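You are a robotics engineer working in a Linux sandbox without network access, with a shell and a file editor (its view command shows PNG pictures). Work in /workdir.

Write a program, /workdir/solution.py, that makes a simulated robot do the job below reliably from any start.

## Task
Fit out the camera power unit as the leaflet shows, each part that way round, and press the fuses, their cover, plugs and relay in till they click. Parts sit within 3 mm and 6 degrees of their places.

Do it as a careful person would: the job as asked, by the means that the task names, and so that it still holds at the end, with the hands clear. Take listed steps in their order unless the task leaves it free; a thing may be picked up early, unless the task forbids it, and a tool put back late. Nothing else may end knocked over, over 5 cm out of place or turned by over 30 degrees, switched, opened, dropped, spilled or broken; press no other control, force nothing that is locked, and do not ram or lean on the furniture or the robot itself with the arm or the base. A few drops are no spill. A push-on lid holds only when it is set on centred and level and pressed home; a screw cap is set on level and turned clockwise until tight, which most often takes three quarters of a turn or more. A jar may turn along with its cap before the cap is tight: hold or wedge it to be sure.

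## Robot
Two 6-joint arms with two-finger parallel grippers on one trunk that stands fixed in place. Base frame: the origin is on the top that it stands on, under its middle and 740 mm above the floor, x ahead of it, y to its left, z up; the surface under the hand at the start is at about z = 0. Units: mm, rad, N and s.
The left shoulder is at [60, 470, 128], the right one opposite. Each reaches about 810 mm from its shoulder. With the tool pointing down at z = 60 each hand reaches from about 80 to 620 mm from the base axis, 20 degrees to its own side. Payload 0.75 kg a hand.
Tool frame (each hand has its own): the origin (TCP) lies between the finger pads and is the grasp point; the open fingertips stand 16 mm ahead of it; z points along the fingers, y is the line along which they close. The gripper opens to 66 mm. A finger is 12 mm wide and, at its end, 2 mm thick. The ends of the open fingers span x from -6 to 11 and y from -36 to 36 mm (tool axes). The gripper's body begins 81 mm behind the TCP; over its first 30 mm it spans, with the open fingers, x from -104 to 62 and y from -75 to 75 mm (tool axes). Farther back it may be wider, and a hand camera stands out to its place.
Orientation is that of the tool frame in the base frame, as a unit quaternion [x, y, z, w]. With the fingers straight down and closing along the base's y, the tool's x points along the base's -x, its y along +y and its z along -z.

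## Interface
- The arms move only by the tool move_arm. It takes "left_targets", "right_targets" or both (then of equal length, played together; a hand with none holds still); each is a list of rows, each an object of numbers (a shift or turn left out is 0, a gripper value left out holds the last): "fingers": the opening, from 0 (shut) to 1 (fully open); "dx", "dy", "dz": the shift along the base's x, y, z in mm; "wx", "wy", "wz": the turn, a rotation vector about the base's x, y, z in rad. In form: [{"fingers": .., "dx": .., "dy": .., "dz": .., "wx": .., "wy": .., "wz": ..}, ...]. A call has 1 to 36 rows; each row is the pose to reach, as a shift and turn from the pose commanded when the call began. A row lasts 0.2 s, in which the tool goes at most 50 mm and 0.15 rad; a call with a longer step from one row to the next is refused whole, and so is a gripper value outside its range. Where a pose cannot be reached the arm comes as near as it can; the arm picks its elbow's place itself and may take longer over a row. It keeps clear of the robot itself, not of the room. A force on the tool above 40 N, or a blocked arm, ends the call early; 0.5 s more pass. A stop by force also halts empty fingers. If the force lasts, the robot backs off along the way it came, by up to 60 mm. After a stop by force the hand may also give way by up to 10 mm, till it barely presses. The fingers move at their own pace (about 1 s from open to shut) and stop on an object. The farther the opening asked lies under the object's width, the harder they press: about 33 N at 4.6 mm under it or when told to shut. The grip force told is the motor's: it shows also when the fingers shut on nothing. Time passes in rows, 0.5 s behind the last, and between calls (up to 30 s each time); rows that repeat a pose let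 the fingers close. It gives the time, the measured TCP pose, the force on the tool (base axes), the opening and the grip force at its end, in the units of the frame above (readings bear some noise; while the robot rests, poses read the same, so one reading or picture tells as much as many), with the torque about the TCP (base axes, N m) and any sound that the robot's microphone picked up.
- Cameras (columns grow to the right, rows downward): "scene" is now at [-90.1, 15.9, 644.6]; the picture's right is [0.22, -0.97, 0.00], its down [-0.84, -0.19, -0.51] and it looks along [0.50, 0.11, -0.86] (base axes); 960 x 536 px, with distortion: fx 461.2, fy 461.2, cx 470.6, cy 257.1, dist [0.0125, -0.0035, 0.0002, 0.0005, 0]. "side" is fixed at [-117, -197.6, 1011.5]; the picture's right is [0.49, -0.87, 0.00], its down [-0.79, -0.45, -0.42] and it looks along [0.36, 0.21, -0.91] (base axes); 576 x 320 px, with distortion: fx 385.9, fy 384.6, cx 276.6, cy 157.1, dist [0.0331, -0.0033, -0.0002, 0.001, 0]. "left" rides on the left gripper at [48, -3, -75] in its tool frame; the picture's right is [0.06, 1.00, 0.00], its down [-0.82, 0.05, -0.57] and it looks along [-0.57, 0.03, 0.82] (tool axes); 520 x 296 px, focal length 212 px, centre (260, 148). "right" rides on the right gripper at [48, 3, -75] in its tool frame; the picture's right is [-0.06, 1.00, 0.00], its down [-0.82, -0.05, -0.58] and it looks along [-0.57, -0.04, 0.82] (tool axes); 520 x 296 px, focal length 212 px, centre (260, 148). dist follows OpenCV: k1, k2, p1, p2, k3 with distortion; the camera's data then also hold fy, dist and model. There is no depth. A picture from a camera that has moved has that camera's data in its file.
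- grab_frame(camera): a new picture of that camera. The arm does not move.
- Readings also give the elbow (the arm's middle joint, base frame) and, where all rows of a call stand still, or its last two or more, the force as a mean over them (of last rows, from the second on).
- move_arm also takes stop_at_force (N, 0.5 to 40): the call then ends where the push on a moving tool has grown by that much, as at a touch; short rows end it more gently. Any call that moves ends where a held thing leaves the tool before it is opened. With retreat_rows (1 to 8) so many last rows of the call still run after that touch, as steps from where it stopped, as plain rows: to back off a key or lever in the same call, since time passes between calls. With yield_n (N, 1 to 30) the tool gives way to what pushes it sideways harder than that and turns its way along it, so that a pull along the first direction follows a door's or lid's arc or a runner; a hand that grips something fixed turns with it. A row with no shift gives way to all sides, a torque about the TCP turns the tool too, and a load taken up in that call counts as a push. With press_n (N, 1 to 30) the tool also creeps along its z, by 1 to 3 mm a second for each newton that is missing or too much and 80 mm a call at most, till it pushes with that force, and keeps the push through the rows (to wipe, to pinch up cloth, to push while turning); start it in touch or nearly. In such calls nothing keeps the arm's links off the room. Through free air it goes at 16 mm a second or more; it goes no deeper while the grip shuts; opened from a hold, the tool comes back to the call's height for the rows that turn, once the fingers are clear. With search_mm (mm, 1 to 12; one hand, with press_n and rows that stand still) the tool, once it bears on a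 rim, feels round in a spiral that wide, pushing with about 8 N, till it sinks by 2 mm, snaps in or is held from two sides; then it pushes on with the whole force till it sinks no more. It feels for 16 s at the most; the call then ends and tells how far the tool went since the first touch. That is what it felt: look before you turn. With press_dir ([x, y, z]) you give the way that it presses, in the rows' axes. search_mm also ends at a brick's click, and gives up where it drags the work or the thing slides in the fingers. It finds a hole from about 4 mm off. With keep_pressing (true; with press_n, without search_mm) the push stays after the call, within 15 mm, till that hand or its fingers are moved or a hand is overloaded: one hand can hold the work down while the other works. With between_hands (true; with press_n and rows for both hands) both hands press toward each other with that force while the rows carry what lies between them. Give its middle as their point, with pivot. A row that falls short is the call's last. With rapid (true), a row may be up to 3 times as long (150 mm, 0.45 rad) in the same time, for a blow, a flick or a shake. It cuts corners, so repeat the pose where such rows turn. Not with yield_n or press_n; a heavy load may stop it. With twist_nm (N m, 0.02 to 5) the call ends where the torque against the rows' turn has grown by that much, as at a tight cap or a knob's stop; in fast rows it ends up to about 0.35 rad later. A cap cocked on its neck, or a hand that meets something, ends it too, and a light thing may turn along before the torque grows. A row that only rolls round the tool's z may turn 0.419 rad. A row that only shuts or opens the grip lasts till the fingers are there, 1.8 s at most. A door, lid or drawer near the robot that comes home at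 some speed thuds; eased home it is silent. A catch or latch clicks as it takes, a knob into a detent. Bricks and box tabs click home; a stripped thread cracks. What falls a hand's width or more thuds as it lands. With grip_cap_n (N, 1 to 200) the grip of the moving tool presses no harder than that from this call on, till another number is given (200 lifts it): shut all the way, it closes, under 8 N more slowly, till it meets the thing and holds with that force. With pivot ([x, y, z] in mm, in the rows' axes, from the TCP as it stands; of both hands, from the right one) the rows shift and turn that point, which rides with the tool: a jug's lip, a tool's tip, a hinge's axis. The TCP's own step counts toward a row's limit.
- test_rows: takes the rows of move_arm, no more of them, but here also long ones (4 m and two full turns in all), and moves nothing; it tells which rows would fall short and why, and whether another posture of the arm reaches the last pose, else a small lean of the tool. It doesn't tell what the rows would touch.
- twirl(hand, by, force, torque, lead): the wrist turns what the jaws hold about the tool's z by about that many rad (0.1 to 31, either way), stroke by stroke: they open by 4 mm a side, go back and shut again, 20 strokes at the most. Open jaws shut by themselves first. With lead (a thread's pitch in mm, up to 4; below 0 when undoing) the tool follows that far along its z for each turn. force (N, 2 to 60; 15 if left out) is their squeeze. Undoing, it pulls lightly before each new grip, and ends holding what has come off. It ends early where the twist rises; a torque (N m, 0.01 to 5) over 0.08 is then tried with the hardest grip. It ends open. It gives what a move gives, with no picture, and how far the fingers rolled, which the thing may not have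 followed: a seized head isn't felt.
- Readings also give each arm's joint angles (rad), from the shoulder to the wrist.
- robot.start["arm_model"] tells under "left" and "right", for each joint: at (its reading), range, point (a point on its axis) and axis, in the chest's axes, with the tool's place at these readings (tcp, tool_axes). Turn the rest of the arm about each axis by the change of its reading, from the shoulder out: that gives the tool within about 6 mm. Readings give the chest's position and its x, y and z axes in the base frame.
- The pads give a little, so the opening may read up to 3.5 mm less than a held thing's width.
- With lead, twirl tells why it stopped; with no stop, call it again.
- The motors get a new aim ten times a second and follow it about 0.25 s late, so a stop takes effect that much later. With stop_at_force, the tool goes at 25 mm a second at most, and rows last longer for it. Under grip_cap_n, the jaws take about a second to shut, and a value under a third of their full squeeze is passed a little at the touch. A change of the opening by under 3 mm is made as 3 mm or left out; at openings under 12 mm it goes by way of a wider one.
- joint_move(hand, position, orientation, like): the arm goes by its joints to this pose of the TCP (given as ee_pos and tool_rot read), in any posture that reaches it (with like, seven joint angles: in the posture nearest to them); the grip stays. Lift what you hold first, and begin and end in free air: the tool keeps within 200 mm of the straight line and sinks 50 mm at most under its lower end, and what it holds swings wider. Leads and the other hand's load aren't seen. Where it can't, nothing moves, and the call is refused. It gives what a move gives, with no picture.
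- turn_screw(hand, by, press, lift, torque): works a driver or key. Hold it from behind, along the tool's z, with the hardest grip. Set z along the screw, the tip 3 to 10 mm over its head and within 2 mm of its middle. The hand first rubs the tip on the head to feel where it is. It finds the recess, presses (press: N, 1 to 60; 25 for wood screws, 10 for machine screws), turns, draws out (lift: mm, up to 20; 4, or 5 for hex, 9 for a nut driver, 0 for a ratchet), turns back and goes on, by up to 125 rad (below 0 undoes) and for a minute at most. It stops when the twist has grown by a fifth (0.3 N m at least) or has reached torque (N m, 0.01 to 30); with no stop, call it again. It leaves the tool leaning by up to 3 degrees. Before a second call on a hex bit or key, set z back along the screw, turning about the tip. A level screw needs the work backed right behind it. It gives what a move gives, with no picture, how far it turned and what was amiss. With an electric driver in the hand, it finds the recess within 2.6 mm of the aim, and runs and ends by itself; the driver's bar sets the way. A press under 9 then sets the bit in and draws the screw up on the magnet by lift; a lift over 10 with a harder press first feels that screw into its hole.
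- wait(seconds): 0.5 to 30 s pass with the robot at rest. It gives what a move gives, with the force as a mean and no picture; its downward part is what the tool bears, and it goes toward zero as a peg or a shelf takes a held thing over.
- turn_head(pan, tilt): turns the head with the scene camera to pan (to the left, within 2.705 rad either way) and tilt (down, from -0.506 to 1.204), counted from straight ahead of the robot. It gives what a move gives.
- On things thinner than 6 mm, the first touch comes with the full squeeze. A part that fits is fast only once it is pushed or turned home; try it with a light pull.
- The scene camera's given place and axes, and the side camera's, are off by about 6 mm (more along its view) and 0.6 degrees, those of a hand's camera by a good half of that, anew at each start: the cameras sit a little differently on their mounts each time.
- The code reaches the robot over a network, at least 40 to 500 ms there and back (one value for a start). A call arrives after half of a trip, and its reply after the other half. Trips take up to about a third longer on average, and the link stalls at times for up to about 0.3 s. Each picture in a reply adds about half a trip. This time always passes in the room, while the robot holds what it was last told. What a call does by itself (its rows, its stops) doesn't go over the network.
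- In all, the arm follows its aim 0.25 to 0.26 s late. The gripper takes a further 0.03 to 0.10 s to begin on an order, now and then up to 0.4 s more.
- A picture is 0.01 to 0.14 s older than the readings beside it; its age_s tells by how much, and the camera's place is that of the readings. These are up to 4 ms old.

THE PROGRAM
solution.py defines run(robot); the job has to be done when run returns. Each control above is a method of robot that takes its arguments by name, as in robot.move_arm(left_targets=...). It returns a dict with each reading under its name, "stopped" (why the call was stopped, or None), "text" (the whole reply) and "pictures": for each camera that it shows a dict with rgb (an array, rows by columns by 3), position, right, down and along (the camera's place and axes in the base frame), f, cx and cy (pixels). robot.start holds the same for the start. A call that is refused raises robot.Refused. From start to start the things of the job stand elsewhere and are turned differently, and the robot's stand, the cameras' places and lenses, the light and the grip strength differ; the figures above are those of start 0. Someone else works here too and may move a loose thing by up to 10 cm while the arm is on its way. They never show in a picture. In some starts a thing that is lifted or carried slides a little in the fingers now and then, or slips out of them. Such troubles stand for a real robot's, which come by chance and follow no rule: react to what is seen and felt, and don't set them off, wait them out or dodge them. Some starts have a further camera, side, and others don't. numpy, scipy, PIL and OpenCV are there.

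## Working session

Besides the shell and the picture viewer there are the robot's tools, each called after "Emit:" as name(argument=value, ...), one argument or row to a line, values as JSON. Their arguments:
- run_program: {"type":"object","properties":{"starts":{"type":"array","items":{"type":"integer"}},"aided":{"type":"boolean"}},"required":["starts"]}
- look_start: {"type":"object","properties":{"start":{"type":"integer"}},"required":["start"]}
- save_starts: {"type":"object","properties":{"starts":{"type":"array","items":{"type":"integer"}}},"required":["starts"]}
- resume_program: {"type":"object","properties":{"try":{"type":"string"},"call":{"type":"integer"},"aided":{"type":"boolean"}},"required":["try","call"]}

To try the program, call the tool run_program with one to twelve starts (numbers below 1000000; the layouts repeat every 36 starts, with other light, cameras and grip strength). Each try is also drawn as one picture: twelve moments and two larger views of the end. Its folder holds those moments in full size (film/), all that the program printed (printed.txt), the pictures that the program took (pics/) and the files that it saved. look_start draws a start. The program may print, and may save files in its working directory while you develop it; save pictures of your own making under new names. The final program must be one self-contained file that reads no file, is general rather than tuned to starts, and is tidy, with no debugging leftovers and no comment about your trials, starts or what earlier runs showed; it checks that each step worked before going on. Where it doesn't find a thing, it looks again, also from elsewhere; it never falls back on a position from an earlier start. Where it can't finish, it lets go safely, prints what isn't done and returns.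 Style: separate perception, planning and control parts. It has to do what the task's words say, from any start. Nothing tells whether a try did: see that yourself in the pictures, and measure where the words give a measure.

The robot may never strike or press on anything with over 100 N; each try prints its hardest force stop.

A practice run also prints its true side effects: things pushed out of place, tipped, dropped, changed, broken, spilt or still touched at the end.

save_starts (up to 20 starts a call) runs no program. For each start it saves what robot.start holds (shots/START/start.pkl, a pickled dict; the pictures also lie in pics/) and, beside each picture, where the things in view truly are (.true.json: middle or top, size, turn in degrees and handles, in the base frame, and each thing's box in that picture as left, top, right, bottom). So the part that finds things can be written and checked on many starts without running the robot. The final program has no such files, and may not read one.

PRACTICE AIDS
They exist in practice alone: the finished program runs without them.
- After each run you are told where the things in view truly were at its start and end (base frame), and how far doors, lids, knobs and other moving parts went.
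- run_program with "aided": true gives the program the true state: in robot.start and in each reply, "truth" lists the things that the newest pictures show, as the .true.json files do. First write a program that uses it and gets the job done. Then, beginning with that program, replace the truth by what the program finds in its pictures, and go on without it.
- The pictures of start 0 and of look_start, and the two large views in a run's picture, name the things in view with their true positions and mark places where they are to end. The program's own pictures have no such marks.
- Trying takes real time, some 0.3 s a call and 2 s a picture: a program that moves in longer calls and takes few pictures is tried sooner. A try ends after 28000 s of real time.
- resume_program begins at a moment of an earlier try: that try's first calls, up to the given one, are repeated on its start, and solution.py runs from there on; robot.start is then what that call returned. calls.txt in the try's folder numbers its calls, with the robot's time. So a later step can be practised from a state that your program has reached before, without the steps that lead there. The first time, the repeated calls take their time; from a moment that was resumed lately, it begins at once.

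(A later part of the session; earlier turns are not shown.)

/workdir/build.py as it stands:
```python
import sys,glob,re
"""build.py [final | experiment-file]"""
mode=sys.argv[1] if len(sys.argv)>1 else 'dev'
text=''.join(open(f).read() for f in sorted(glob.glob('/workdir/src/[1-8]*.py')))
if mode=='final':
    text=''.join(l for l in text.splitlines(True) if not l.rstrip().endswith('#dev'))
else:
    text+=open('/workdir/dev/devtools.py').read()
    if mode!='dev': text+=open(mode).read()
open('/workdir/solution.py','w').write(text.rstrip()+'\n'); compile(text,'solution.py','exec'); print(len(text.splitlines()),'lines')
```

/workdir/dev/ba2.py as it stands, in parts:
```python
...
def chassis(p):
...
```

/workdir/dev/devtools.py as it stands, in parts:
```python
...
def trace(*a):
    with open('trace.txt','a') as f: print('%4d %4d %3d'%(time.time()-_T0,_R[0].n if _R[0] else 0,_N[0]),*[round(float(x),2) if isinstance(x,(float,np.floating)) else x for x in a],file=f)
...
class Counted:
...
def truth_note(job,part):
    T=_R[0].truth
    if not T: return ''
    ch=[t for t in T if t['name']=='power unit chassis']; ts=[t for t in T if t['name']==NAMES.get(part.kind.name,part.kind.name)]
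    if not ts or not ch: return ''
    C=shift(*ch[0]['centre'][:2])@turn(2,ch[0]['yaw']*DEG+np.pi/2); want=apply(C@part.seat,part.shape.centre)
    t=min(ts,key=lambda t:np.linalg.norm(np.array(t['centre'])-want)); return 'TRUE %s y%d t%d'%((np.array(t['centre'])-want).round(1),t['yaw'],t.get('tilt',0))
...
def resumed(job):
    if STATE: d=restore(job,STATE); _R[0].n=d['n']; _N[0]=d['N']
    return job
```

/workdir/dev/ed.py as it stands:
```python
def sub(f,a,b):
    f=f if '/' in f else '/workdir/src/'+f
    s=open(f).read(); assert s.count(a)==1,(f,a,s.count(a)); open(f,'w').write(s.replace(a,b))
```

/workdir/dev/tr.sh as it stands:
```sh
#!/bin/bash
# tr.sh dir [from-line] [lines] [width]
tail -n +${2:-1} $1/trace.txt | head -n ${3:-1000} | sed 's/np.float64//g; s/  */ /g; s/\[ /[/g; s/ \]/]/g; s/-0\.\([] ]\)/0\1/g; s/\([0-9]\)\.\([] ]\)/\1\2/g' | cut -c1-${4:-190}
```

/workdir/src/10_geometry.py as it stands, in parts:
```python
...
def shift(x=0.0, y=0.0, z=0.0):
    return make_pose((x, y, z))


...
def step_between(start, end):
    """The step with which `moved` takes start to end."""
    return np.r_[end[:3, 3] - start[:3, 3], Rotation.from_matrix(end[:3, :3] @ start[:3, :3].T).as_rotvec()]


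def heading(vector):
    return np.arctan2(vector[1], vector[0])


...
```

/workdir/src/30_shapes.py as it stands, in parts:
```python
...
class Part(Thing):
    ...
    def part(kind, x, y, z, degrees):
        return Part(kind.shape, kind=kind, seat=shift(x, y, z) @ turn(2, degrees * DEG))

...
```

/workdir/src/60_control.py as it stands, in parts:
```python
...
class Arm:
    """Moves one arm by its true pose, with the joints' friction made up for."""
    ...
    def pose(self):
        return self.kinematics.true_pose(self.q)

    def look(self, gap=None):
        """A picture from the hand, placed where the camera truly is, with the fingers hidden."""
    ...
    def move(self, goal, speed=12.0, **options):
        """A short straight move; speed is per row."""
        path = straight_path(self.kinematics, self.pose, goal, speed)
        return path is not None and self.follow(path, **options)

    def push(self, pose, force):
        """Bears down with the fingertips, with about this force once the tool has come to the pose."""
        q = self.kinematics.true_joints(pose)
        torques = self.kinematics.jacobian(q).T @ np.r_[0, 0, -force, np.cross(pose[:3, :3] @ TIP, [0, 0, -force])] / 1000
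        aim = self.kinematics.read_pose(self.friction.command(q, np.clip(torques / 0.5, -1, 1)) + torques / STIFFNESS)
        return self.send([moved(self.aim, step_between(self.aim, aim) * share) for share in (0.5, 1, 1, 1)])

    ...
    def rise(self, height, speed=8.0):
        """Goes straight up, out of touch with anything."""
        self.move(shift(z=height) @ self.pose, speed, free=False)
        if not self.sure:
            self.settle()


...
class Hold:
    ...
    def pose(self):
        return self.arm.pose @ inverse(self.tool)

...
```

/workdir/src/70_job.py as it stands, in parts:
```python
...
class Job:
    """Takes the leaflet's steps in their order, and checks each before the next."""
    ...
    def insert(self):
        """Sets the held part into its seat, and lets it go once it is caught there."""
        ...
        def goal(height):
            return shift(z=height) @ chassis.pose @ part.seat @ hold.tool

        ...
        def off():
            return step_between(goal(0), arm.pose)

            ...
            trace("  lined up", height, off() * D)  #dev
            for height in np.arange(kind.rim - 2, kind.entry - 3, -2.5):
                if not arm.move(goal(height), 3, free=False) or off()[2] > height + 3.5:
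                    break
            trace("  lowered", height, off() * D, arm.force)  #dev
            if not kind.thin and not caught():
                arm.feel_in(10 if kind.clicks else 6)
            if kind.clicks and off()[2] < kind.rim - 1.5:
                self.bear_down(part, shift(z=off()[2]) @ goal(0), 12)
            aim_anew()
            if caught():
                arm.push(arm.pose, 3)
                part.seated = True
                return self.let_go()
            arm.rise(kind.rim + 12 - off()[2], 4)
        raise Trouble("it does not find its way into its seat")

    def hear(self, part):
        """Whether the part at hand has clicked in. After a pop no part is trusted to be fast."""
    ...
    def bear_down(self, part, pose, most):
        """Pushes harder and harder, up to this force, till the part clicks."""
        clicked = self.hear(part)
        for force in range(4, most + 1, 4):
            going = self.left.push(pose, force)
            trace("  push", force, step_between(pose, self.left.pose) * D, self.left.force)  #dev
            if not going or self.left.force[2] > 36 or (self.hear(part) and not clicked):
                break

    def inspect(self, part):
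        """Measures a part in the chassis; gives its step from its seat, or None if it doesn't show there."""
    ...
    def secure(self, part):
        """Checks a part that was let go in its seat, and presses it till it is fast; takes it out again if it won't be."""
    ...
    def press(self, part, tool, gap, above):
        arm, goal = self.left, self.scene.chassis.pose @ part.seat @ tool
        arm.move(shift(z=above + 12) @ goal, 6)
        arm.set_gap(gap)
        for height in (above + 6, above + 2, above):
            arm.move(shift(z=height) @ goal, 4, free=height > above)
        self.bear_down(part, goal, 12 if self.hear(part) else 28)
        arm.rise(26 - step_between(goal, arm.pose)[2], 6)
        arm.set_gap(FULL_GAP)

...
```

```bash
cd /workdir; for s in 3 2 7; do echo == $s; dev/tr.sh runs/024_start$s 1 2000 150 | grep -A26 'insert purple' | head -28 | grep -v 'chassis\|TEXT'| cut -c6-; done
```

```text
== 3
128 29 CHECKPOINT 128 insert purple fuse
129 29 held 18.1 [0 0 0 0 -0.2 0.1] ev 0.62
129 30 off seat [-1 0.3 26.2 -0.1 0.1 0] [2.1 -5.1 5.2] TRUE [-1 0 27.8] y-90 t1
131 30 held 18.1 [-0.3 0 -0.3 0 -1.2 0] ev 0.62
131 31 off seat [0.4 0 15 -0.8 0.1 -0.2] [0.4 -2.8 5.8] TRUE [1 -1 16.8] y-90 t1
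135 31 lined up 10.5 [0.2 -0.4 12.2 0.1 -0.2 0.1]
139 31 lowered 0.5 [-0.1 -0.5 2.9 -0.1 -0.3 -0.3] [6.7 -12.5 12.2]
140 31 push 4 [-0.1 -0.5 -0.2 -0.1 -0.3 -0.3] [1.8 -6 9.9]
141 31 push 8 [-0.1 -0.6 -0.5 -0.1 -0.3 -0.5] [5.9 -10.5 14.7]
142 31 push 12 [-0.1 -0.3 -1.1 0 -0.2 -0.4] [-2.3 2.3 16.5]
143 31 held 18.1 [0.1 0 0.2 0.1 0.7 0] ev 0.5
143 32 off seat [-0.4 -0.4 1.3 2 -0.2 -0.2] [-2.3 2.3 16.5] TRUE [0 0 3.9] y-90 t2
148 32 inspect purple fuse [-2.6 -0.2 11.6 0.5 -0.9 -0.3] ev [15 22 34 38] TRUE [-2 -2 4.9] y-91 t18
154 33 push 4 [1.3 -1.5 4.4 -0.3 -0.2 -0.1] [4.3 -6.3 17.2]
155 33 push 8 [1.5 -1.6 4.2 -0.5 -0.3 -0.1] [1.4 -0.4 16.5]
156 33 push 12 [1.4 -1.4 4.1 -0.5 -0.4 -0.3] [8.7 -10 24.5]
157 33 push 16 [1.4 -1 3.9 -0.4 -0.4 0] [1.8 -3.5 24.5]
158 33 push 20 [1.3 -0.8 3.7 -0.5 -0.3 0] [3.3 -5.5 28.2]
159 33 push 24 [1.3 0.1 3.4 -0.4 -0.3 0.2] [7.3 -7.4 31.2]
160 33 push 28 [1.2 0.6 2.9 -0.2 -0.4 0.2] [6.3 -5 36.7]
163 33 inspect purple fuse [-2.3 0.7 7.9 1.4 -1.8 -2.1] ev [32 33 41 32] TRUE [-2 0 4.9] y-88 t16
169 34 push 4 [0 0 3.5 0 0 -0.1] [2.7 -3.1 21.7]
== 2
165 35 CHECKPOINT 165 insert purple fuse
166 35 held 17.8 [0 0 0.1 0.2 0.1 -0.2] ev 0.56
166 36 off seat [2.2 -1.2 26.5 -0.7 0.1 0.4] [0 -0.3 6.5] TRUE [2 -1 27.8] y91 t0
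168 36 held 17.8 [-0.4 0.1 -0.3 0.2 -1.4 -0.2] ev 0.6
168 37 off seat [0.9 -0.9 16.8 0.9 -0.4 0.1] [1.4 1.6 6.8] TRUE [1 -1 17.8] y91 t0
172 37 lined up 10.5 [-0.7 -0.3 9.8 -0.1 0.1 -0.1]
176 37 lowered 0.5 [-0.3 -1.8 3.3 -0.6 -0.2 -0.1] [-1.2 0.5 13.1]
177 37 push 4 [-0.3 -1.8 -0.3 -0.5 0.4 0.5] [-2.7 -0.5 7.4]
178 37 push 8 [-0.3 -1.8 -0.5 -0.3 0.2 0.4] [2.1 -3.3 12.3]
179 37 push 12 [-0.3 -1.8 -0.9 -0.1 0.3 0.5] [3.3 -3.2 12.6]
180 37 held 17.8 [0 0 0 0 -0.3 0] ev 0.53
180 38 off seat [0.2 -2 2.4 -1.4 0.2 0.3] [3.3 -3.2 12.6] TRUE [0 -1 3.9] y90 t6
185 38 inspect purple fuse [1.4 -0.5 9.4 0 0.4 -0.4] ev [14 35 36 37] TRUE [2 -2 4.9] y90 t16
191 39 push 4 [-1.9 -2 4.4 -0.7 0.2 -0.1] [-4 -2.5 20.8]
192 39 push 8 [-2.2 -2.2 3.9 -0.6 0.2 -0.1] [-2.8 -1.9 23.7]
193 39 push 12 [-2.2 -2.2 3.9 -0.6 0.2 -0.3] [-4.3 -3.3 26.2]
194 39 push 16 [-1.9 -2.4 3.9 -0.6 0.2 -0.3] [-3.5 -3.3 31.9]
195 39 push 20 [-2.2 -2.8 4.3 -0.8 0.2 -0.3] [-3.1 2.7 3.4]
199 39 inspect purple fuse [-0.6 0.4 9.9 0.6 0 0.2] ev [4 5 6 17] TRUE [0 -4 3.9] y91 t26
199 40 TROUBLE it is not in its seat
199 40 CHECKPOINT 199 fit purple fuse
== 7
173 35 CHECKPOINT 173 insert purple fuse
174 35 held 17.9 [0.2 0 0.1 0 0.4 -0.1] ev 0.54
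174 36 off seat [1.9 1.6 25.1 0.8 -0.6 -0.1] [2.1 -4 6.8] TRUE [2 1 26.8] y-90 t0
176 36 held 17.9 [0 0 -0.1 0 -0.3 0] ev 0.54
176 37 off seat [0 0.5 15.8 -0.3 0.1 -0.1] [2.3 -4.5 4.9] TRUE [0 0 16.8] y-90 t1
178 37 lined up 12.0 [-0.4 0.5 12.5 0.2 0 0]
182 37 lowered 0.5 [-0.5 -0.2 4.8 0 0 -0.2] [1.3 -6 12.5]
183 37 push 4 [-0.5 -0.3 -0.7 0.1 -0.1 -0.2] [-0.4 -1.1 10.2]
184 37 push 8 [-0.5 -0.3 -1.2 0.1 0 -0.4] [1.1 -1.4 12.1]
185 37 push 12 [-0.5 0 -2.1 0.1 0 -0.4] [2.4 -5.3 17.9]
186 37 held 17.9 [0 0 -0.1 0 -0.1 -0.1] ev 0.53
186 38 off seat [0 0.4 2.7 0.3 0 -0.3] [2.4 -5.3 17.9] TRUE [0 0 3.9] y-90 t1
191 38 inspect purple fuse [1.1 1.6 6.1 0.9 1.3 1.5] ev [24 27 28 31] TRUE [2 1 4.9] y-90 t11
191 39 TROUBLE it is not in its seat
191 39 CHECKPOINT 191 fit purple fuse
194 40 spotted fuse 90 (314 426) rela 93 (132 -233) plug 93 (421 -74) red 92 (192 -317) plug 92 (372 -63) plug 91 (128 -70) oran 83 (191 -192) pi
198 40 located purple fuse left score 0.17 lead 0.05 tint 0.32 0.37 20 [301.9 182.4 12] [-1 0 0] was [315.6 202.8 2.5]
201 40 located purple fuse left score 0.21 lead 0.02 tint 0.35 0.41 32 [302.7 200 20.8] [-1 0 -0.2] was [315.6 202.8 2.5]
201 43 TROUBLE it is not where it seemed to be
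201 43 CHECKPOINT 201 fit purple fuse
204 44 spotted fuse 90 (312 426) rela 93 (132 -233) plug 93 (421 -74) red 93 (192 -317) plug 92 (372 -63) plug 91 (128 -70) oran 83 (191 -192) pi
```

```bash
cd /workdir && cat > dev/f2.py <<'E'
import sys,glob,re
for r in [x for a in sys.argv[1:] for x in sorted(glob.glob('/workdir/runs/'+a))]:
    L=open(r+'/trace.txt').read().replace('. ',' ').replace('.]',']'); L=re.sub(r' +',' ',L).replace('[ ','[').replace(' ]',']').splitlines(); cur=None; pick=''
    for l in L:
        w=l.split(); t=' '.join(w[3:])
        if t.startswith('pick'): pick=re.search(r'depth (\S+)',t).group(1)+' '+t[t.index('['):t.index(']')+1]
        if t.startswith('CHECKPOINT'):
            if cur: print(cur); cur=None
            if 'insert' in t and 'fuse' in t and 'cover' not in t: cur=r[-12:].replace('_start',':')+' '+t.split()[1]+' '+t.split()[3][:3]+' '+pick; last=''; k=0
        if cur:
            if t.startswith('off seat'): last=' held '+t[9:t.index(']')+1].rsplit(' ',3)[0]+'] '+t[t.index('TRUE')+5:] if 'TRUE' in t else t
            if 'snap' in t: cur+=' SNAP'
            if 'SLID' in t: cur+=' SLID'
            if t.startswith('inspect') and k<2: cur+=last+' > '+(t[t.index('TRUE')+5:] if 'TRUE' in t else t); last=''; k+=1
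    if cur: print(cur)
E
python3 dev/f2.py '023*' '024*'
```

```text
s/023:3 129 pur 4.7 [0.4 -0.7 -0.7] held [-0.4 0.3 2] [0 0 3.9] y-91 t1 > [-2 -1 4.9] y-91 t13 SNAP > [0 0 0.9] y-92 t2
s/023:3 220 pin 4.7 [-0.4 -0.7 -0.6] held [-0.2 0.9 2.2] [0 0 3.9] y-90 t2 > [0 0 1.9] y-90 t2 SNAP > [0 0 -0.1] y-90 t2
s/023:3 295 ora 4.7 [-0.4 -0.6 -0.7] held [-0.2 -0.1 2.7] [0 0 4.9] y90 t1 > [0 1 3.9] y90 t2 SNAP > [0 0 -0.1] y91 t0
s/023:4 110 pur 4.7 [0.2 -0.7 -0.7] held [-0 -0.7 1.4] [0 0 4.9] y91 t1 > [0 0 4.9] y91 t1 SNAP > [0 0 -0.1] y91 t1
s/023:4 157 pin 4.7 [0.1 -0.8 -0.6] held [0 -0.2 3.1] [0 0 3.9] y-90 t2 > [0 0 3.9] y-90 t2 SNAP > [0 0 -0.1] y-90 t3
s/023:4 223 ora 4.7 [-0.8 0 -0.7] SLID held [-0.5 3.2 3.6] [0 1 3.9] y91 t9 > [-1 0 4.9] y91 t7 SNAP > [0 1 -0.1] y91 t4
s/023:4 320 red 4.7 [-0.4 -0.6 -0.7] held [-0.4 0.3 0] [0 1 1.9] y91 t4 > [0 1 1.9] y91 t4 SNAP > [0 0 0.9] y91 t1
s/024:2 165 pur 4.7 [0.4 -0.7 -0.6] held [0.2 -2 2.4] [0 -1 3.9] y90 t6 > [2 -2 4.9] y90 t16 > [0 -4 3.9] y91 t26
s/024:3 128 pur 4.7 [0.4 -0.7 -0.7] held [-0.4 -0.4 1.3] [0 0 3.9] y-90 t2 > [-2 -2 4.9] y-91 t18 > [-2 0 4.9] y-88 t16
s/024:5 134 pur 4.7 [-0.3 -0.7 -0.7] held [0.1 0.1 2.8] [0 0 3.9] y-90 t1 > [1 0 4.9] y-90 t7 SNAP > [0 0 0.9] y-89 t0
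s/024:5 234 pin 4.7 [-0.4 0.7 -0.6] held [-0.2 -1.2 2.8] [0 0 3.9] y91 t2 > [0 0 3.9] y91 t2 SNAP > [0 0 -0.1] y91 t0
s/024:5 279 ora 4.7 [-0.7 0.2 -0.7] held [-0.2 -1.3 3.2] [0 0 3.9] y91 t2 > [1 0 4.9] y91 t7 SNAP > [0 0 -0.1] y91 t0
s/024:5 327 red 4.7 [0.7 -0.1 -0.7] held [-0.3 0.6 2.4] [0 1 3.9] y91 t5 > [0 1 3.9] y91 t3 SNAP > [0 0 -0.1] y91 t3
s/024:7 173 pur 4.7 [-0.4 -0.7 -0.7] held [0 0.4 2.7] [0 0 3.9] y-90 t1 > [2 1 4.9] y-90 t11
s/024:8 130 pur 4.7 [-0.4 -0.6 -0.7] SNAP held [-0.2 0.6 1] [0 1 -0.1] y-90 t4 > [0 1 -0.1] y-90 t4 > [0 0 -0.1] y-90 t1
s/024:8 216 pin 4.7 [-0.4 -0.7 -0.6] held [-0.5 0.8 3.5] [0 1 4.9] y90 t3 > [0 1 4.9] y91 t3 SNAP > [0 1 -0.1] y91 t4
s/024:8 292 ora 4.7 [-0.3 -0.6 -0.7] held [0.1 -0 3.5] [0 0 3.9] y91 t1 > [1 0 4.9] y91 t5 SNAP > [0 0 -0.1] y91 t0
s/024:8 339 red 4.7 [0.5 0.5 -0.7] held [0.2 -0.4 2.7] [0 1 4.9] y91 t2 > [0 1 4.9] y91 t2 SNAP > [0 0 -0.1] y91 t0
```

```bash
cd /workdir && cat dev/e21.py; cat > dev/e22.py <<'E'
import os
_S=os.getcwd().split('_start')[-1]
STATE='/workdir/runs/024_start%s/keep/state_%d.pkl'%(_S,{'3':128,'2':165,'7':173}[_S])
def _bear(self, part, pose, most):
    clicked = self.hear(part)
    for force in range(4, 31, 3):
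        going = self.left.push(pose, force)
        q=self.left.q; self.left.look(); self.left.q=q
        trace("  push", force, step_between(self.scene.chassis.pose@part.seat@self.hold.tool if self.hold else pose, self.left.pose) * D, self.left.force, truth_note(self,part))
        if not going or self.left.force[2] > 36 or (self.hear(part) and not clicked):
            break
Job.bear_down=_bear
def run(robot):
    robot=Counted(robot); job=resumed(Job(robot)); part=job.hold.part
    job.cell.travel=lambda *a,**k: None
    job.insert(); del job.cell.travel
    job.inspect(part)
E
python3 build.py dev/e22.py
```

```text
STATE='/workdir/runs/021_start5/keep/state_182.pkl'
def run(robot):
    robot=Counted(robot); self=resumed(Job(robot))
    hold, arm, chassis = self.hold, self.left, self.scene.chassis
    part, kind = hold.part, hold.part.kind
    goal=lambda h,x=0,y=0: shift(x,y,h) @ chassis.pose @ part.seat @ hold.tool
    def log(tag,pic=True):
        if pic: keep(tag.replace('.',''),arm.look(),[(kind.name,hold.pose if self.hold else chassis.pose@part.seat)])
        trace(tag,step_between(goal(0), arm.pose) * D, arm.force, truth_note(self, part) if pic else '')
    for k in range(2):
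        self.scene.sight_chassis(self.regard(0.5)); log('aim',False); arm.move(goal(kind.rim+3),4)
    for y in (0,0.8,-0.8):
        trace('--- y',y)
        arm.move(goal(kind.rim+0,0,y),4); arm.move(goal(8,0,y),4); log('start')
        for h in (6,5,4,3,2,1):
            arm.move(goal(h,0,y),3,free=False); log('h %d'%h)
        if y!=-0.8: arm.rise(13-step_between(goal(0), arm.pose)[2],4); log('up')
    for f in (3,6,9,12):
        arm.push(arm.pose,f); log('push %d'%f)
    arm.set_gap(27); self.hold=None; log('open')
    arm.rise(20,6); log('risen')
2167 lines
```

Emit:
resume_program(
  try="runs/024_start3",
  call=128,
  aided=true,
)

```text
start 3: the program ran to its end; ended at 353 s after 32 calls; force stops 0; side effects: none; picture: runs/025_start3/film.png
truly, at the start (base frame, mm): supply module middle [82.0, 257.0, 17.0], turned 82.0 degrees; backup battery middle [358.0, 322.0, 26.0], turned -169.0 degrees; purple fuse middle [172.0, -57.0, 3.0], turned 153.0 degrees; pink fuse middle [455.0, -65.0, 3.0], turned 19.0 degrees; orange fuse middle [381.0, -78.0, 3.0], turned 49.0 degrees; red fuse middle [183.0, -131.0, 3.0], turned 74.0 degrees; output plug middle [146.0, -182.0, 6.0], turned 43.0 degrees; output plug middle [473.0, -109.0, 6.0], turned -3.0 degrees; output plug middle [524.0, -217.0, 6.0], turned -114.0 degrees; output plug middle [485.0, 172.0, 6.0], turned 3.0 degrees; blue relay middle [382.0, -135.0, 14.0], turned 104.0 degrees; fuse cover middle [335.0, 417.0, 14.0], turned -11.0 degrees; fuse stand middle [278.0, -145.0, 8.0], turned -90.0 degrees; leaflet middle [617.0, 177.0, 133.0], turned -91.0 degrees; power unit chassis middle [313.0, 100.0, 11.0], turned -90.0 degrees; sealing ring middle [380.0, -376.0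, 18.0], turned -90.0 degrees
truly, at the end (base frame, mm): supply module middle [370.0, 160.0, 23.0], turned -90.0 degrees; backup battery middle [370.0, 39.0, 32.0], turned -90.0 degrees; purple fuse middle [297.0, 191.0, 24.0], turned -90.0 degrees; pink fuse middle [455.0, -65.0, 3.0], turned 19.0 degrees; orange fuse middle [381.0, -78.0, 3.0], turned 49.0 degrees; red fuse middle [183.0, -131.0, 3.0], turned 74.0 degrees; output plug middle [146.0, -182.0, 6.0], turned 43.0 degrees; output plug middle [473.0, -109.0, 6.0], turned -3.0 degrees; output plug middle [524.0, -217.0, 6.0], turned -114.0 degrees; output plug middle [485.0, 172.0, 6.0], turned 3.0 degrees; blue relay middle [382.0, -135.0, 14.0], turned 104.0 degrees; fuse cover middle [335.0, 417.0, 14.0], turned -11.0 degrees; power unit chassis middle [313.0, 100.0, 11.0], turned -90.0 degrees; power board middle [296.0, -464.0, 21.0], turned -90.0 degrees; diode ring middle [380.0, -464.0, 19.0], turned -90.0 degrees; sensor board middle [296.0, -376.0, 23.0], turned -90.0 degrees
```

```bash
cd /workdir && dev/tr.sh runs/025_start3 1 2000 150 | grep -v 'chassis'| cut -c6-
```

```text
128 29 CHECKPOINT 128 insert purple fuse
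129 29 held 18.1 [0 0 0 0.1 -0.1 0.1] ev 0.63
129 30 off seat [-1 0.3 26.2 -0.1 0.2 0] [1.2 -4.4 6.5] TRUE [-1 0 27.8] y-90 t1
131 30 held 18.1 [0.2 0 0.2 0.1 0.5 0] ev 0.61
131 31 off seat [2 0.6 14.8 1 -0.4 0] [3.6 -4.6 5.2] TRUE [2 0 16.8] y-90 t1
133 31 lined up 12.0 [0.2 -0.4 12.5 0.1 -0.4 0.3]
137 31 lowered 0.5 [0 0.6 3.6 -0.1 0 0.1] [1.7 -6.4 11.5]
139 31 push 4 [0 0.6 3.5 0 -0.1 0] [-0.9 2.3 9.7] TRUE [0 0 4.9] y-90 t1
141 31 push 7 [-0.1 0.5 3.2 -0.1 0 -0.1] [1.3 -3.3 13.1] TRUE [0 0 4.9] y-90 t1
143 31 push 10 [-0.2 0.5 2.9 -0.1 0 -0.1] [1.9 -2.9 13.9] TRUE [0 0 4.9] y-90 t1
145 31 push 13 [-0.3 0.5 2.2 0 0.2 -0.2] [0.1 -1.1 16.5] TRUE [0 0 3.9] y-90 t0
147 31 push 16 [-0.3 0.4 -0.2 0 0.3 -0.3] [0.4 0.9 18.9] TRUE [0 0 1.9] y-90 t0
149 31 push 19 [-0.3 0.4 -0.2 -0.1 0.3 -0.2] [4.2 -7.4 20.9] TRUE [0 0 1.9] y-90 t0
151 31 push 22 [-0.3 0.4 -0.2 0 0.2 -0.3] [7.1 -10.8 26.4] TRUE [0 0 1.9] y-90 t0
153 31 push 25 [-0.3 0.4 -0.3 0 0.1 -0.3] [7.9 -14.7 30.1] TRUE [0 0 1.9] y-90 t1
155 31 push 28 [-0.4 0.4 -0.3 0 0.1 -0.3] [1.1 -1.8 30] TRUE [0 0 1.9] y-90 t1
156 31 held 18.1 [0 0 0.1 0.1 0.3 0] ev 0.53
156 32 off seat [-0.2 0.5 0 -0.3 0.1 -0.2] [1.1 -1.8 30] TRUE [0 0 1.9] y-90 t1
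160 32 inspect purple fuse [0.1 0.5 -0.6 0 -0.5 0.1] ev [59 60 58 54] TRUE [0 0 1.9] y-90 t1
```

```bash
cd /workdir && python3 - <<'E'
import sys; sys.path.insert(0,'dev')
from ed import sub
sub('70_job.py','''        """Pushes harder and harder, up to this force, till the part clicks."""
        clicked = self.hear(part)
        for force in range(4, most + 1, 4):
            going = self.left.push(pose, force)
            trace("  push", force, step_between(pose, self.left.pose) * D, self.left.force)  #dev
''','''        """Pushes harder and harder, up to this force, till the part clicks; the tool is kept over the pose meanwhile."""
        clicked, lean = self.hear(part), np.zeros(2)
        for force in range(4, most + 1, 3):
            lean = np.clip(lean - 0.7 * step_between(pose, self.left.pose)[:2] * (force > 4), -3, 3)
            going = self.left.push(shift(*lean) @ pose, force)
            trace("  push", force, step_between(pose, self.left.pose) * D, self.left.force, lean)  #dev
''')
sub('70_job.py',"self.bear_down(part, shift(z=off()[2]) @ goal(0), 12)","self.bear_down(part, shift(z=off()[2]) @ goal(0), 22 if kind.thin else 13)")
sub('70_job.py',"self.bear_down(part, goal, 12 if self.hear(part) else 28)","self.bear_down(part, goal, 13 if self.hear(part) else 28)")
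E
cat > dev/e22.py <<'E'
import os
_S=os.getcwd().split('_start')[-1]
STATE='/workdir/runs/024_start%s/keep/state_%d.pkl'%(_S,{'3':128,'2':165,'7':173}[_S])
def run(robot):
    robot=Counted(robot); job=resumed(Job(robot)); part=job.hold.part
    job.cell.travel=lambda *a,**k: None
    def out():
        job.left.rise(14,4); part.clicked=False; job.left.sounds.clear(); job.left.move(shift(*np.random.uniform(-3,3,2),10)@job.left.pose,4)
    job.let_go=out
    for k in range(5): job.insert()
E
python3 build.py dev/e22.py
```

```text
2161 lines
```

Emit:
resume_program(
  try="runs/024_start2",
  call=165,
  aided=true,
)

```text
start 2: the program ran to its end; ended at 704 s after 111 calls; force stops 0; side effects: psu fuse purple is still touched; picture: runs/026_start2/film.png
truly, at the start (base frame, mm): supply module middle [238.0, 414.0, 17.0], turned 153.0 degrees; backup battery middle [360.0, 402.0, 26.0], turned -67.0 degrees; purple fuse middle [340.0, -56.0, 6.0], turned 20.0 degrees; pink fuse middle [316.0, -184.0, 3.0], turned 64.0 degrees; orange fuse middle [374.0, 32.0, 3.0], turned -1.0 degrees; red fuse middle [139.0, 158.0, 3.0], turned 98.0 degrees; output plug middle [83.0, -70.0, 6.0], turned 88.0 degrees; output plug middle [70.0, 78.0, 6.0], turned 108.0 degrees; output plug middle [116.0, 258.0, 6.0], turned 17.0 degrees; output plug middle [75.0, 143.0, 6.0], turned -1.0 degrees; blue relay middle [378.0, -122.0, 14.0], turned 174.0 degrees; fuse cover middle [515.0, 535.0, 14.0], turned 142.0 degrees; diode ring middle [380.0, -364.0, 19.0], turned -90.0 degrees; power board middle [296.0, -364.0, 21.0], turned -90.0 degrees; ribbed parts board middle [338.0, -320.0, 8.0], turned -90.0 degrees; tail cap middle [403.0, -655.0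, 39.0], turned -78.0 degrees
truly, at the end (base frame, mm): supply module middle [370.0, 260.0, 23.0], turned -90.0 degrees; backup battery middle [369.0, 141.0, 32.0], turned -90.0 degrees; purple fuse middle [300.0, 293.0, 50.0], turned -91.0 degrees; pink fuse middle [316.0, -184.0, 3.0], turned 64.0 degrees; orange fuse middle [374.0, 32.0, 3.0], turned -1.0 degrees; red fuse middle [139.0, 158.0, 3.0], turned 98.0 degrees; output plug middle [83.0, -70.0, 6.0], turned 88.0 degrees; output plug middle [70.0, 78.0, 6.0], turned 108.0 degrees; output plug middle [116.0, 258.0, 6.0], turned 17.0 degrees; output plug middle [75.0, 143.0, 6.0], turned -1.0 degrees; blue relay middle [378.0, -122.0, 14.0], turned 174.0 degrees; fuse cover middle [515.0, 535.0, 14.0], turned 142.0 degrees; power unit chassis middle [313.0, 200.0, 11.0], turned -90.0 degrees; power board middle [296.0, -364.0, 21.0], turned -90.0 degrees; diode ring middle [380.0, -364.0, 19.0], turned -90.0 degrees; leaflet middle [573.0, 171.0, 133.0], turned -86.0 degrees
```

```bash
cd /workdir && dev/tr.sh runs/026_start2 1 2000 150 | grep 'push\|snap\|pop\|lowered\|off seat \[[^ ]* [^ ]* -\?[0-9]\(\.[0-9]\)\? '| cut -c13-
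```

```text
lowered 0.5 [-0.2 -2.4 3 -0.5 -0.3 -0.4] [-6.6 3.9 14.9]
push 4 [-0.2 -2.4 -0.3 -0.6 0.3 0.2] [2.8 -2.1 8.3] [0 0]
push 7 [-0.3 -2.3 -0.3 -0.6 0.1 0] [2.8 -8.6 11.9] [0.1 1.7]
push 10 [-0.4 -0.1 -1.2 -0.3 0.2 0] [-2.3 -6.3 12] [0.4 3]
push 13 [-0.5 0.2 -1.3 -0.3 0.2 0.1] [0 -3.8 15.4] [0.7 3]
push 16 [-0.6 1.3 -2 -0.2 -0.2 -0.1] [2.2 -2.3 21.5] [1.1 2.9]
push 19 [-0.5 1.5 -2.4 -0.1 0 -0.1] [1.4 -0.9 17.5] [1.5 2]
push 22 [-0.5 1.4 -2.5 -0.1 0 -0.1] [-0.3 0.6 26] [1.8 0.9]
off seat [0.2 1.1 0.3 -1.1 0 -0.4] [-0.3 0.6 26] TRUE [0 1 2.9] y90 t5
lowered 0.5 [-0.5 -0.9 3.8 -0.4 -0.1 -0.2] [-2.9 -1.8 12.3]
push 4 [-0.6 -0.9 -0.2 -0.3 -0.2 -0.2] [-0.7 -0.4 10.6] [0 0]
push 7 [-0.6 -0.9 -0.4 -0.2 0 -0.3] [-1.1 0 11.1] [0.4 0.6]
push 10 [-0.5 -0.7 -1.2 -0.2 0 -0.3] [0.5 -1.9 11] [0.8 1.3]
push 13 [-0.6 -0.9 -2 -0.5 0.3 -0.5] [-0.4 -3.7 14.8] [1.2 1.8]
push 16 [-0.7 -0.6 -2.9 -0.4 0.2 -0.4] [0.8 -5.4 18.6] [1.6 2.4]
push 19 [-0.7 -0.6 -3.5 -0.5 0.3 -0.5] [-0.4 -8.9 22] [2.1 2.9]
push 22 [-0.7 -0.5 -3.5 -0.6 0.2 -0.5] [0.5 -9.2 26.1] [2.6 3]
off seat [-0.2 -0.4 0.7 -0.6 0.3 -0.6] [0.5 -9.2 26.1] TRUE [0 0 2.9] y-90 t3
lowered 0.5 [-0.2 0 3.6 0 0 0.2] [-4.6 4.2 10.7]
push 4 [-0.2 0 -0.1 0.1 -0.1 0.1] [3.1 -6.8 8.3] [0 0]
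push 7 [-0.3 0 -0.7 0.1 0.1 -0.1] [2.9 -5.1 8.9] [0.1 0]
push 10 [-0.3 0 -1 -0.1 0.1 -0.1] [2.4 -6.1 11] [0.3 0]
push 13 [-0.3 0.1 -1.5 -0.1 0.1 -0.1] [2.6 -5.5 14.4] [0.5 0]
push 16 [-0.4 0.2 -3.1 -0.1 0.1 -0.1] [-5.6 7 15.3] [0.7 -0.1]
push 19 [-0.4 0.2 -3.1 -0.1 0.3 -0.1] [-3.5 1.3 18.1] [1 -0.2]
push 22 [-0.4 0.2 -3.2 -0.1 0.3 -0.1] [0.3 0.3 23.3] [1.3 -0.4]
off seat [-0.2 0.6 0.6 -0.1 0.2 -0.3] [0.3 0.3 23.3] TRUE [0 0 2.9] y-90 t0
lowered 0.5 [-0.4 -0.9 3.4 -0.5 -0.1 0] [4 -9.7 9.4]
push 4 [-0.5 -0.9 -0.1 -0.3 -0.1 -0.3] [4.6 -7.1 8.7] [0 0]
push 7 [-0.6 -0.9 -0.2 -0.3 -0.1 -0.3] [-0.2 -1.7 11.7] [0.3 0.6]
push 10 [-0.7 -0.8 -1.3 -0.6 -0.1 -0.3] [1.9 -4.6 13] [0.7 1.2]
push 13 [-0.3 -0.6 -2 -0.8 0.1 -0.4] [1.2 -7.8 14.8] [1.2 1.8]
push 16 [-0.7 -0.6 -2.5 -0.8 0.1 -0.4] [0.2 -6.4 17.1] [1.4 2.2]
push 19 [-0.7 -0.5 -2.8 -0.8 0.2 -0.4] [-0.5 -7.7 21.4] [1.9 2.6]
push 22 [-0.7 -0.5 -2.8 -0.8 0.2 -0.4] [-3.6 -0.1 22] [2.4 2.9]
off seat [0 -0.1 0.8 -0.7 0.1 -0.5] [-3.6 -0.1 22] TRUE [0 0 3.9] y-90 t3
lowered 0.5 [-0.3 -0.7 3.3 -0.2 -0.2 -0.1] [-0.3 -5.6 10.1]
push 4 [-0.3 -0.7 -0.1 -0.1 0.1 -0.4] [-0.6 -1 9.2] [0 0]
push 7 [-0.3 -0.7 -0.4 -0.2 0.2 -0.4] [-2.4 1.4 11.2] [0.2 0.5]
push 10 [-0.2 -0.7 -1.5 -0.2 0.2 -0.4] [2.7 -3.8 13.4] [0.4 1]
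push 13 [-0.3 -0.6 -2.5 -0.3 0.1 -0.4] [4.3 -11.4 17.2] [0.5 1.5]
push 16 [-0.4 -0.6 -2.6 -0.2 0.2 -0.5] [3.1 -10.8 20.8] [0.7 1.9]
push 19 [-0.4 -0.6 -2.6 -0.2 0.2 -0.5] [0.2 -6.3 21.8] [1 2.3]
push 22 [-0.4 -0.5 -2.6 -0.4 0.2 -0.6] [5 -13.1 26.4] [1.2 2.8]
off seat [-0.1 -0.4 0.4 1.4 0 -0.7] [5 -13.1 26.4] TRUE [0 0 3.9] y-91 t4
```

```bash
cd /workdir && dev/tr.sh runs/026_start2 1 2000 150 | grep 'off seat\|held' | cut -c13-; dev/tr.sh runs/024_start2 1 2000 150 | grep -A6 'pick purple' | tail -8 | cut -c13-; ls runs/026_start2/keep | head -40 | tr '\n' ' '
```

```text
held 17.8 [0 0.1 0.2 0.2 0.3 -0.3] ev 0.56
off seat [2 -1.2 26.4 -0.9 0.1 0.5] [1.5 0.3 6.9] TRUE [2 -1 27.8] y91 t0
held 17.8 [-0.3 0.1 -0.1 0.2 -0.8 -0.1] ev 0.6
off seat [0.4 -0.7 17.5 0.6 0.1 0.2] [-0.7 1.1 5.6] TRUE [1 0 17.8] y91 t0
held 17.8 [0.3 0 0.2 0 0.1 0] ev 0.55
off seat [0.2 1.1 0.3 -1.1 0 -0.4] [-0.3 0.6 26] TRUE [0 1 2.9] y90 t5
held 17.8 [0 0 0 0 -1 0] ev 0.64
off seat [0.2 30.7 24.1 -0.3 -0.5 178.4] [0.7 0.7 -10.2] TRUE [1 -1 25.8] y89 t6
held 17.8 [0.1 -0.1 0 0.1 -0.6 -0.2] ev 0.54
off seat [-0.4 1 16.4 0.1 0 -0.5] [6.6 -9.3 -4.5] TRUE [0 1 18.8] y-91 t6
held 17.8 [0 0.1 -0.2 0 -1 -0.1] ev 0.59
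off seat [-0.2 -0.4 0.7 -0.6 0.3 -0.6] [0.5 -9.2 26.1] TRUE [0 0 2.9] y-90 t3
held 17.8 [0.7 0 0.4 0.2 1.3 -0.2] ev 0.47
off seat [-3.9 -1.8 22.3 1.2 0.6 -0.8] [2 -0.7 -7.6] TRUE [-4 -2 24.8] y-91 t3
held 17.8 [0.2 0.1 0 0.1 -0.2 -0.2] ev 0.56
off seat [-0.4 -1.5 16.3 -1.5 -0.1 -0.2] [0.2 -1.3 5.5] TRUE [0 -2 17.8] y-90 t1
held 17.8 [0.3 0.1 -0.1 0.1 -0.5 -0.1] ev 0.52
off seat [-0.2 0.6 0.6 -0.1 0.2 -0.3] [0.3 0.3 23.3] TRUE [0 0 2.9] y-90 t0
held 17.8 [0.3 0.1 0 0.1 -0.6 -0.1] ev 0.62
off seat [-1.9 1.9 23.4 0.4 0.6 0] [0.8 -0.6 -8.5] TRUE [-2 2 25.8] y-90 t1
held 17.8 [0.3 0 0 0.2 -0.4 -0.1] ev 0.65
off seat [-0.1 0.8 18.1 0.2 -0.2 0.1] [-1.6 1.2 4.7] TRUE [0 0 20.8] y-89 t0
held 17.8 [0.3 0.2 -0.1 0 -0.5 0] ev 0.57
off seat [0 -0.1 0.8 -0.7 0.1 -0.5] [-3.6 -0.1 22] TRUE [0 0 3.9] y-90 t3
held 17.8 [0.5 0.2 0.1 0.1 0.2 0] ev 0.55
off seat [-0.1 4.1 25.6 -0.2 0.4 -0.7] [6.5 -10.1 -6.6] TRUE [0 4 28.8] y-90 t3
held 17.8 [0 0.1 -0.3 0.1 -1.6 -0.1] ev 0.52
off seat [-0.5 -1.2 16.9 -2.3 0 0] [-2.4 4 3.1] TRUE [0 -1 18.8] y-90 t2
held 17.8 [0.4 0.2 0 0 -0.2 0] ev 0.52
off seat [-0.1 -0.4 0.4 1.4 0 -0.7] [5 -13.1 26.4] TRUE [0 0 3.9] y-91 t4
located purple fuse left score 0.6 lead 0.06 tint 0.85 0.9 57 [159.3 43.9 2.2] [-1 0 0] was [160 40 2.6]
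pick purple fuse left cost 0.95 gap 33.0 depth 4.7 width 19.0 [0.4 -0.7 -0.6] 
above 0.9 [0.4 0 -0.1 -0.2 1 0.3] ev 0.76
down -0.7 [0 -0.4 -0.1 -0.3 0 0.4] [0.9 -1.2 7.2]
shut 17.8 [-0.6 -0.6 -0.4 -0.4 0 0.2]
held 17.8 [-0.7 -0.1 0.4 0.3 -0.3 -0.2] ev 0.73
CHECKPOINT 165 insert purple fuse
held 17.8 [0 0 0.1 0.2 0.1 -0.2] ev 0.56
036_held_purple_fuse.pkl 037_held_purple_fuse.pkl 038_held_purple_fuse.pkl 039_held_purple_fuse.pkl 040_held_purple_fuse.pkl 041_held_purple_fuse.pkl 042_held_purple_fuse.pkl 043_held_purple_fuse.pkl 044_held_purple_fuse.pkl 045_held_purple_fuse.pkl 046_held_purple_fuse.pkl 047_held_purple_fuse.pkl 048_held_purple_fuse.pkl 049_held_purple_fuse.pkl 050_held_purple_fuse.pkl state_165.pkl state_186.pkl state_215.pkl state_235.pkl state_256.pkl 
```

```bash
cd /workdir && dev/tr.sh runs/024_start1 1 2000 170 | cut -c6- | head -60
```

```text
0 CHECKPOINT 0 fit supply
 1 spotted fuse 90 (426 322) batt 81 (127 -4) supp 72 (255 382) plug 95 (527 -216) rela 93 (508 155) plug 91 (165 -138) plug 88 (183 -195) red 86 (428 -169) plug 84 
7 1 calibration 42 [1.6 2.4 0.7 1.6 2.4 1.1 1.5 0.9 1.1 1.4]
7 1 calibrated left [0.1 10.2 0 0 0 0]
7 2 chassis from the head 0.94 284 [0 0 0 0 0 0]
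7 2 spotted fuse 90 (424 335) batt 82 (129 2) supp 72 (253 390) plug 95 (527 -202) rela 92 (506 166) plug 92 (167 -128) plug 88 (186 -185) red 86 (428 -157) plug 85 
1 2 located supply left score 0.44 lead 0.16 tint 0.51 0.63 149 [254.1 390.9 18] [0 0 1] was [253.9 390.1 16.8]
1 4 pick supply left cost 0.0 gap 65.4 depth 18.0 width 51.4 [0 0 -1] 
4 4 above 0.97 [0.4 -0.1 -1 0.1 0.1 0.1] ev 0.77
7 5 down -0.7 [-0.1 0.3 0.3 0 0.2 -0.2] [1.9 -2.4 7.7]
8 5 shut 51.8 [-0.3 0.4 -0.2 0.1 0.1 -0.1]
0 5 held 51.8 [-0.6 0.1 -0.6 -0.1 -0.4 0.1] ev 0.74
42 6 CHECKPOINT 42 insert supply
43 6 held 51.8 [0 0 0 -0.1 0 0] ev 0.72
43 7 chassis 0.73 86 [0.1 -0.5 0.3 -0.1 0.1 0]
43 7 off seat [-0.3 -0.3 28.8 -0.5 -0.4 0.1] [3.4 -2.6 5.2] TRUE [-0.1 -1.1 28.2] y-90 t1
45 7 held 51.5 [-1.3 0.1 0.3 0.5 -1.5 -0.1] ev -0.03
45 8 chassis 0.74 73 [0.1 0.3 -0.3 0.3 -0.2 0]
45 8 off seat [-0.7 0.9 18.2 1 -0.5 0.1] [2.3 -2.9 5.5] TRUE [-0.1 -0.1 0.2] y-90 t0
49 8 lined up 10.5 [0.7 0.3 15.2 -0.3 -0.3 -0.2]
50 8 lowered 8.0 [0.9 -0.2 13 -0.4 -0.4 0] [-11.3 12.7 23.3]
51 8 TEXT the left tool went since the first touch: [0.5, 0.0, -1.4]
52 8 held 51.5 SLID [-2.6 -0.5 11.7 1 -1 -0.1] ev 0.73
52 9 chassis 0.74 73 [0 -0.1 -0.1 0 0 0]
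52 9 off seat [0.9 0.7 0.1 0.2 0.6 0] [4.9 -5.9 10.2] TRUE [0.9 -0.1 0.2] y-90 t0
58 9 chassis 0.09 6 [-12.2 -12.1 -8 0.3 -0.4 -0.1]
58 9 TROUBLE the chassis is not where it was
59 9 CHECKPOINT 59 fit supply
61 9 chassis 0.04 3 [-8.6 -15.8 -5.8 0 0 0.3]
61 9 TROUBLE the chassis is not where it was
61 9 CHECKPOINT 61 fit supply
63 9 chassis 0.05 4 [-7.2 -16.9 -14.4 -0.6 -0.7 0.2]
63 9 TROUBLE the chassis is not where it was
63 9 CHECKPOINT 63 fit supply
65 9 chassis 0.11 8 [0.1 4.6 -0.8 -2.4 -0.6 0.2]
65 9 TROUBLE the chassis is not where it was
65 9 CHECKPOINT 65 fit supply
67 9 chassis 0.07 5 [-13.1 -14.8 -6.2 0.4 -0.4 0.1]
67 9 TROUBLE the chassis is not where it was
67 9 CHECKPOINT 67 fit supply
69 9 chassis 0.09 7 [-13.3 -14.1 -5.1 0.4 -0.2 0.1]
69 9 TROUBLE the chassis is not where it was
69 9 CHECKPOINT 69 fit supply
71 9 chassis 0.04 3 [-10.7 -13.9 -3.6 0.2 -0.2 0.5]
71 9 TROUBLE the chassis is not where it was
71 9 CHECKPOINT 71 fit supply
73 9 chassis 0.08 6 [-11.3 -14.9 -6.8 0.4 -0.3 -0.2]
73 9 TROUBLE the chassis is not where it was
```

View /workdir/runs/024_start1/film.png

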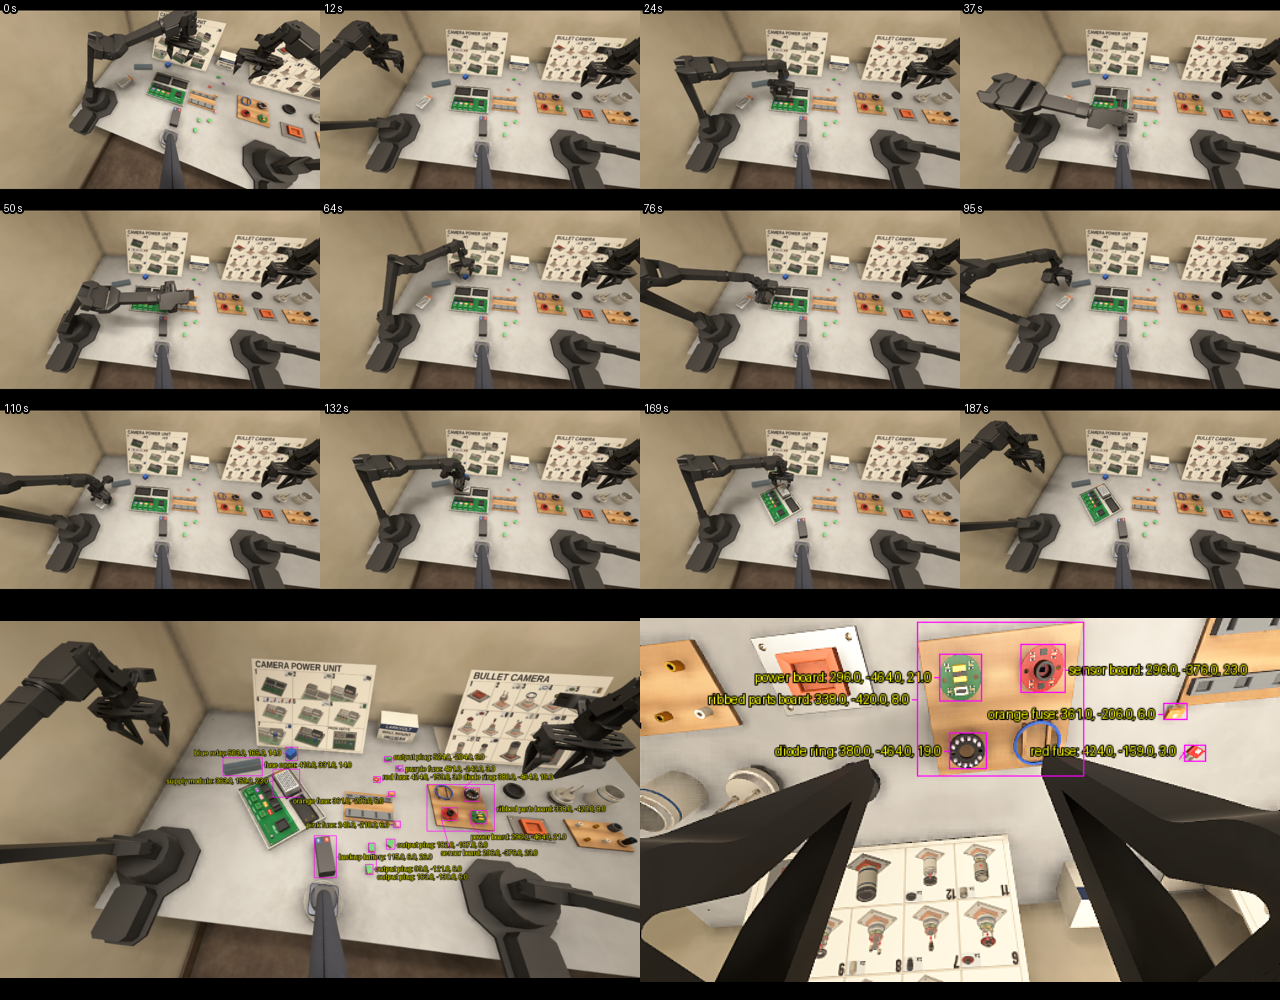

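```bash
cd /workdir && sed -n 49,60p runs/024_start1/calls.txt; ls runs/024_start1/pics | grep png | tail -12 | tr '\n' ' '; cd runs/024_start1/pics; for f in 043 045 052 058; do ls $f*json 2>/dev/null; done; python3 /workdir/dev/mont.py $(ls *left.png | tail -12 | head -6) -c 3 -s 1
```

```text
49 136.5 s move_arm
50 138.2 s move_arm
51 155.1 s move_arm
52 155.3 s grab_frame
53 158.3 s move_arm
54 159.4 s move_arm
55 162.2 s move_arm
56 163.2 s joint_move
57 168.7 s move_arm
58 168.8 s grab_frame
59 170.1 s move_arm
60 171.5 s move_arm
054_left.png 058_left.png 060_left.png 069_left.png 076_left.png 079_left.png 081_left.png 083_left.png 085_left.png 088_left.png 090_left.png 092_left.png 043_left.json
058_left.json
```

View /workdir/view/a.png

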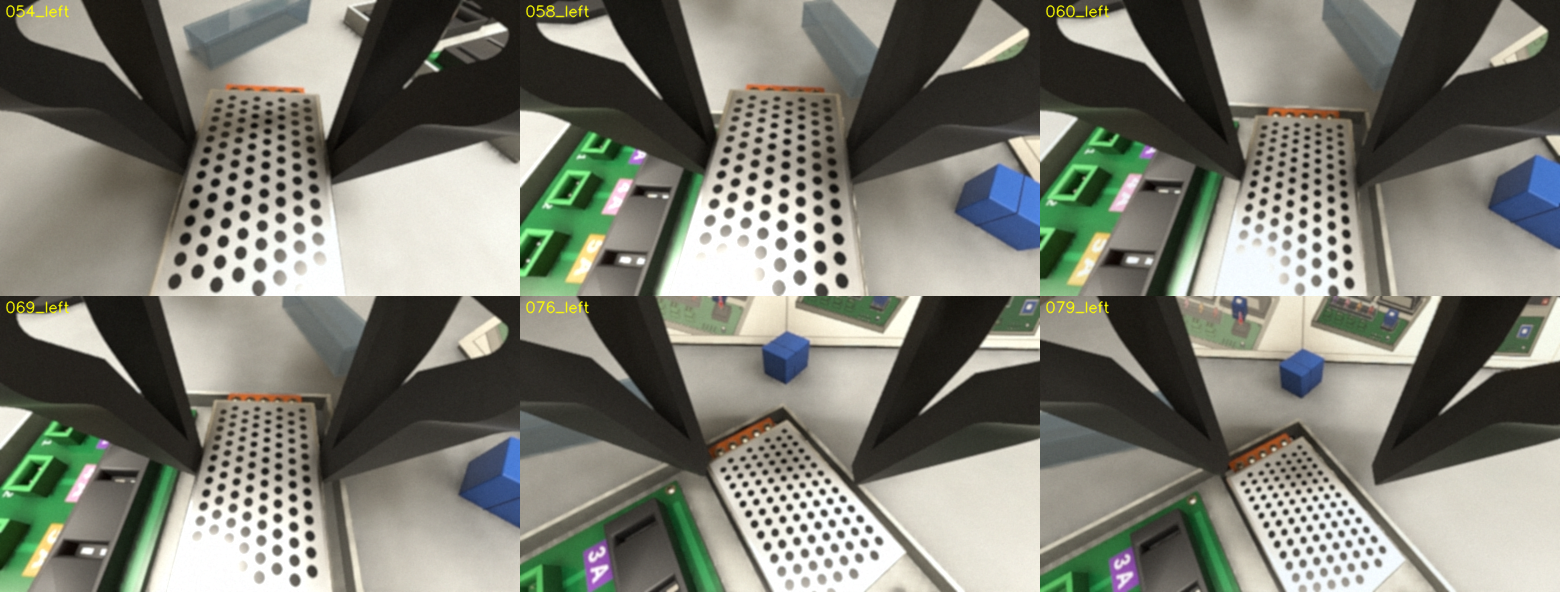

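```bash
cd /workdir && cat > dev/e23.py <<'E'
STATE='/workdir/runs/024_start1/keep/state_42.pkl'
_note=Arm.note
def note(self,reply):
    _note(self,reply)
    if self.side=='left' and _R[0]: trace('    at',self.pose[:3,3],round(heading(self.pose[:3,0])*57),self.gap,self.force)
Arm.note=note
def run(robot):
    robot=Counted(robot); job=resumed(Job(robot)); part=job.hold.part
    job.cell.travel=lambda *a,**k: None
    job.insert(); del job.cell.travel
    trace('part',part.centre)
    try: job.secure(part)
    except Trouble as t: trace(t)
E
python3 build.py dev/e23.py
```

```text
2164 lines
```

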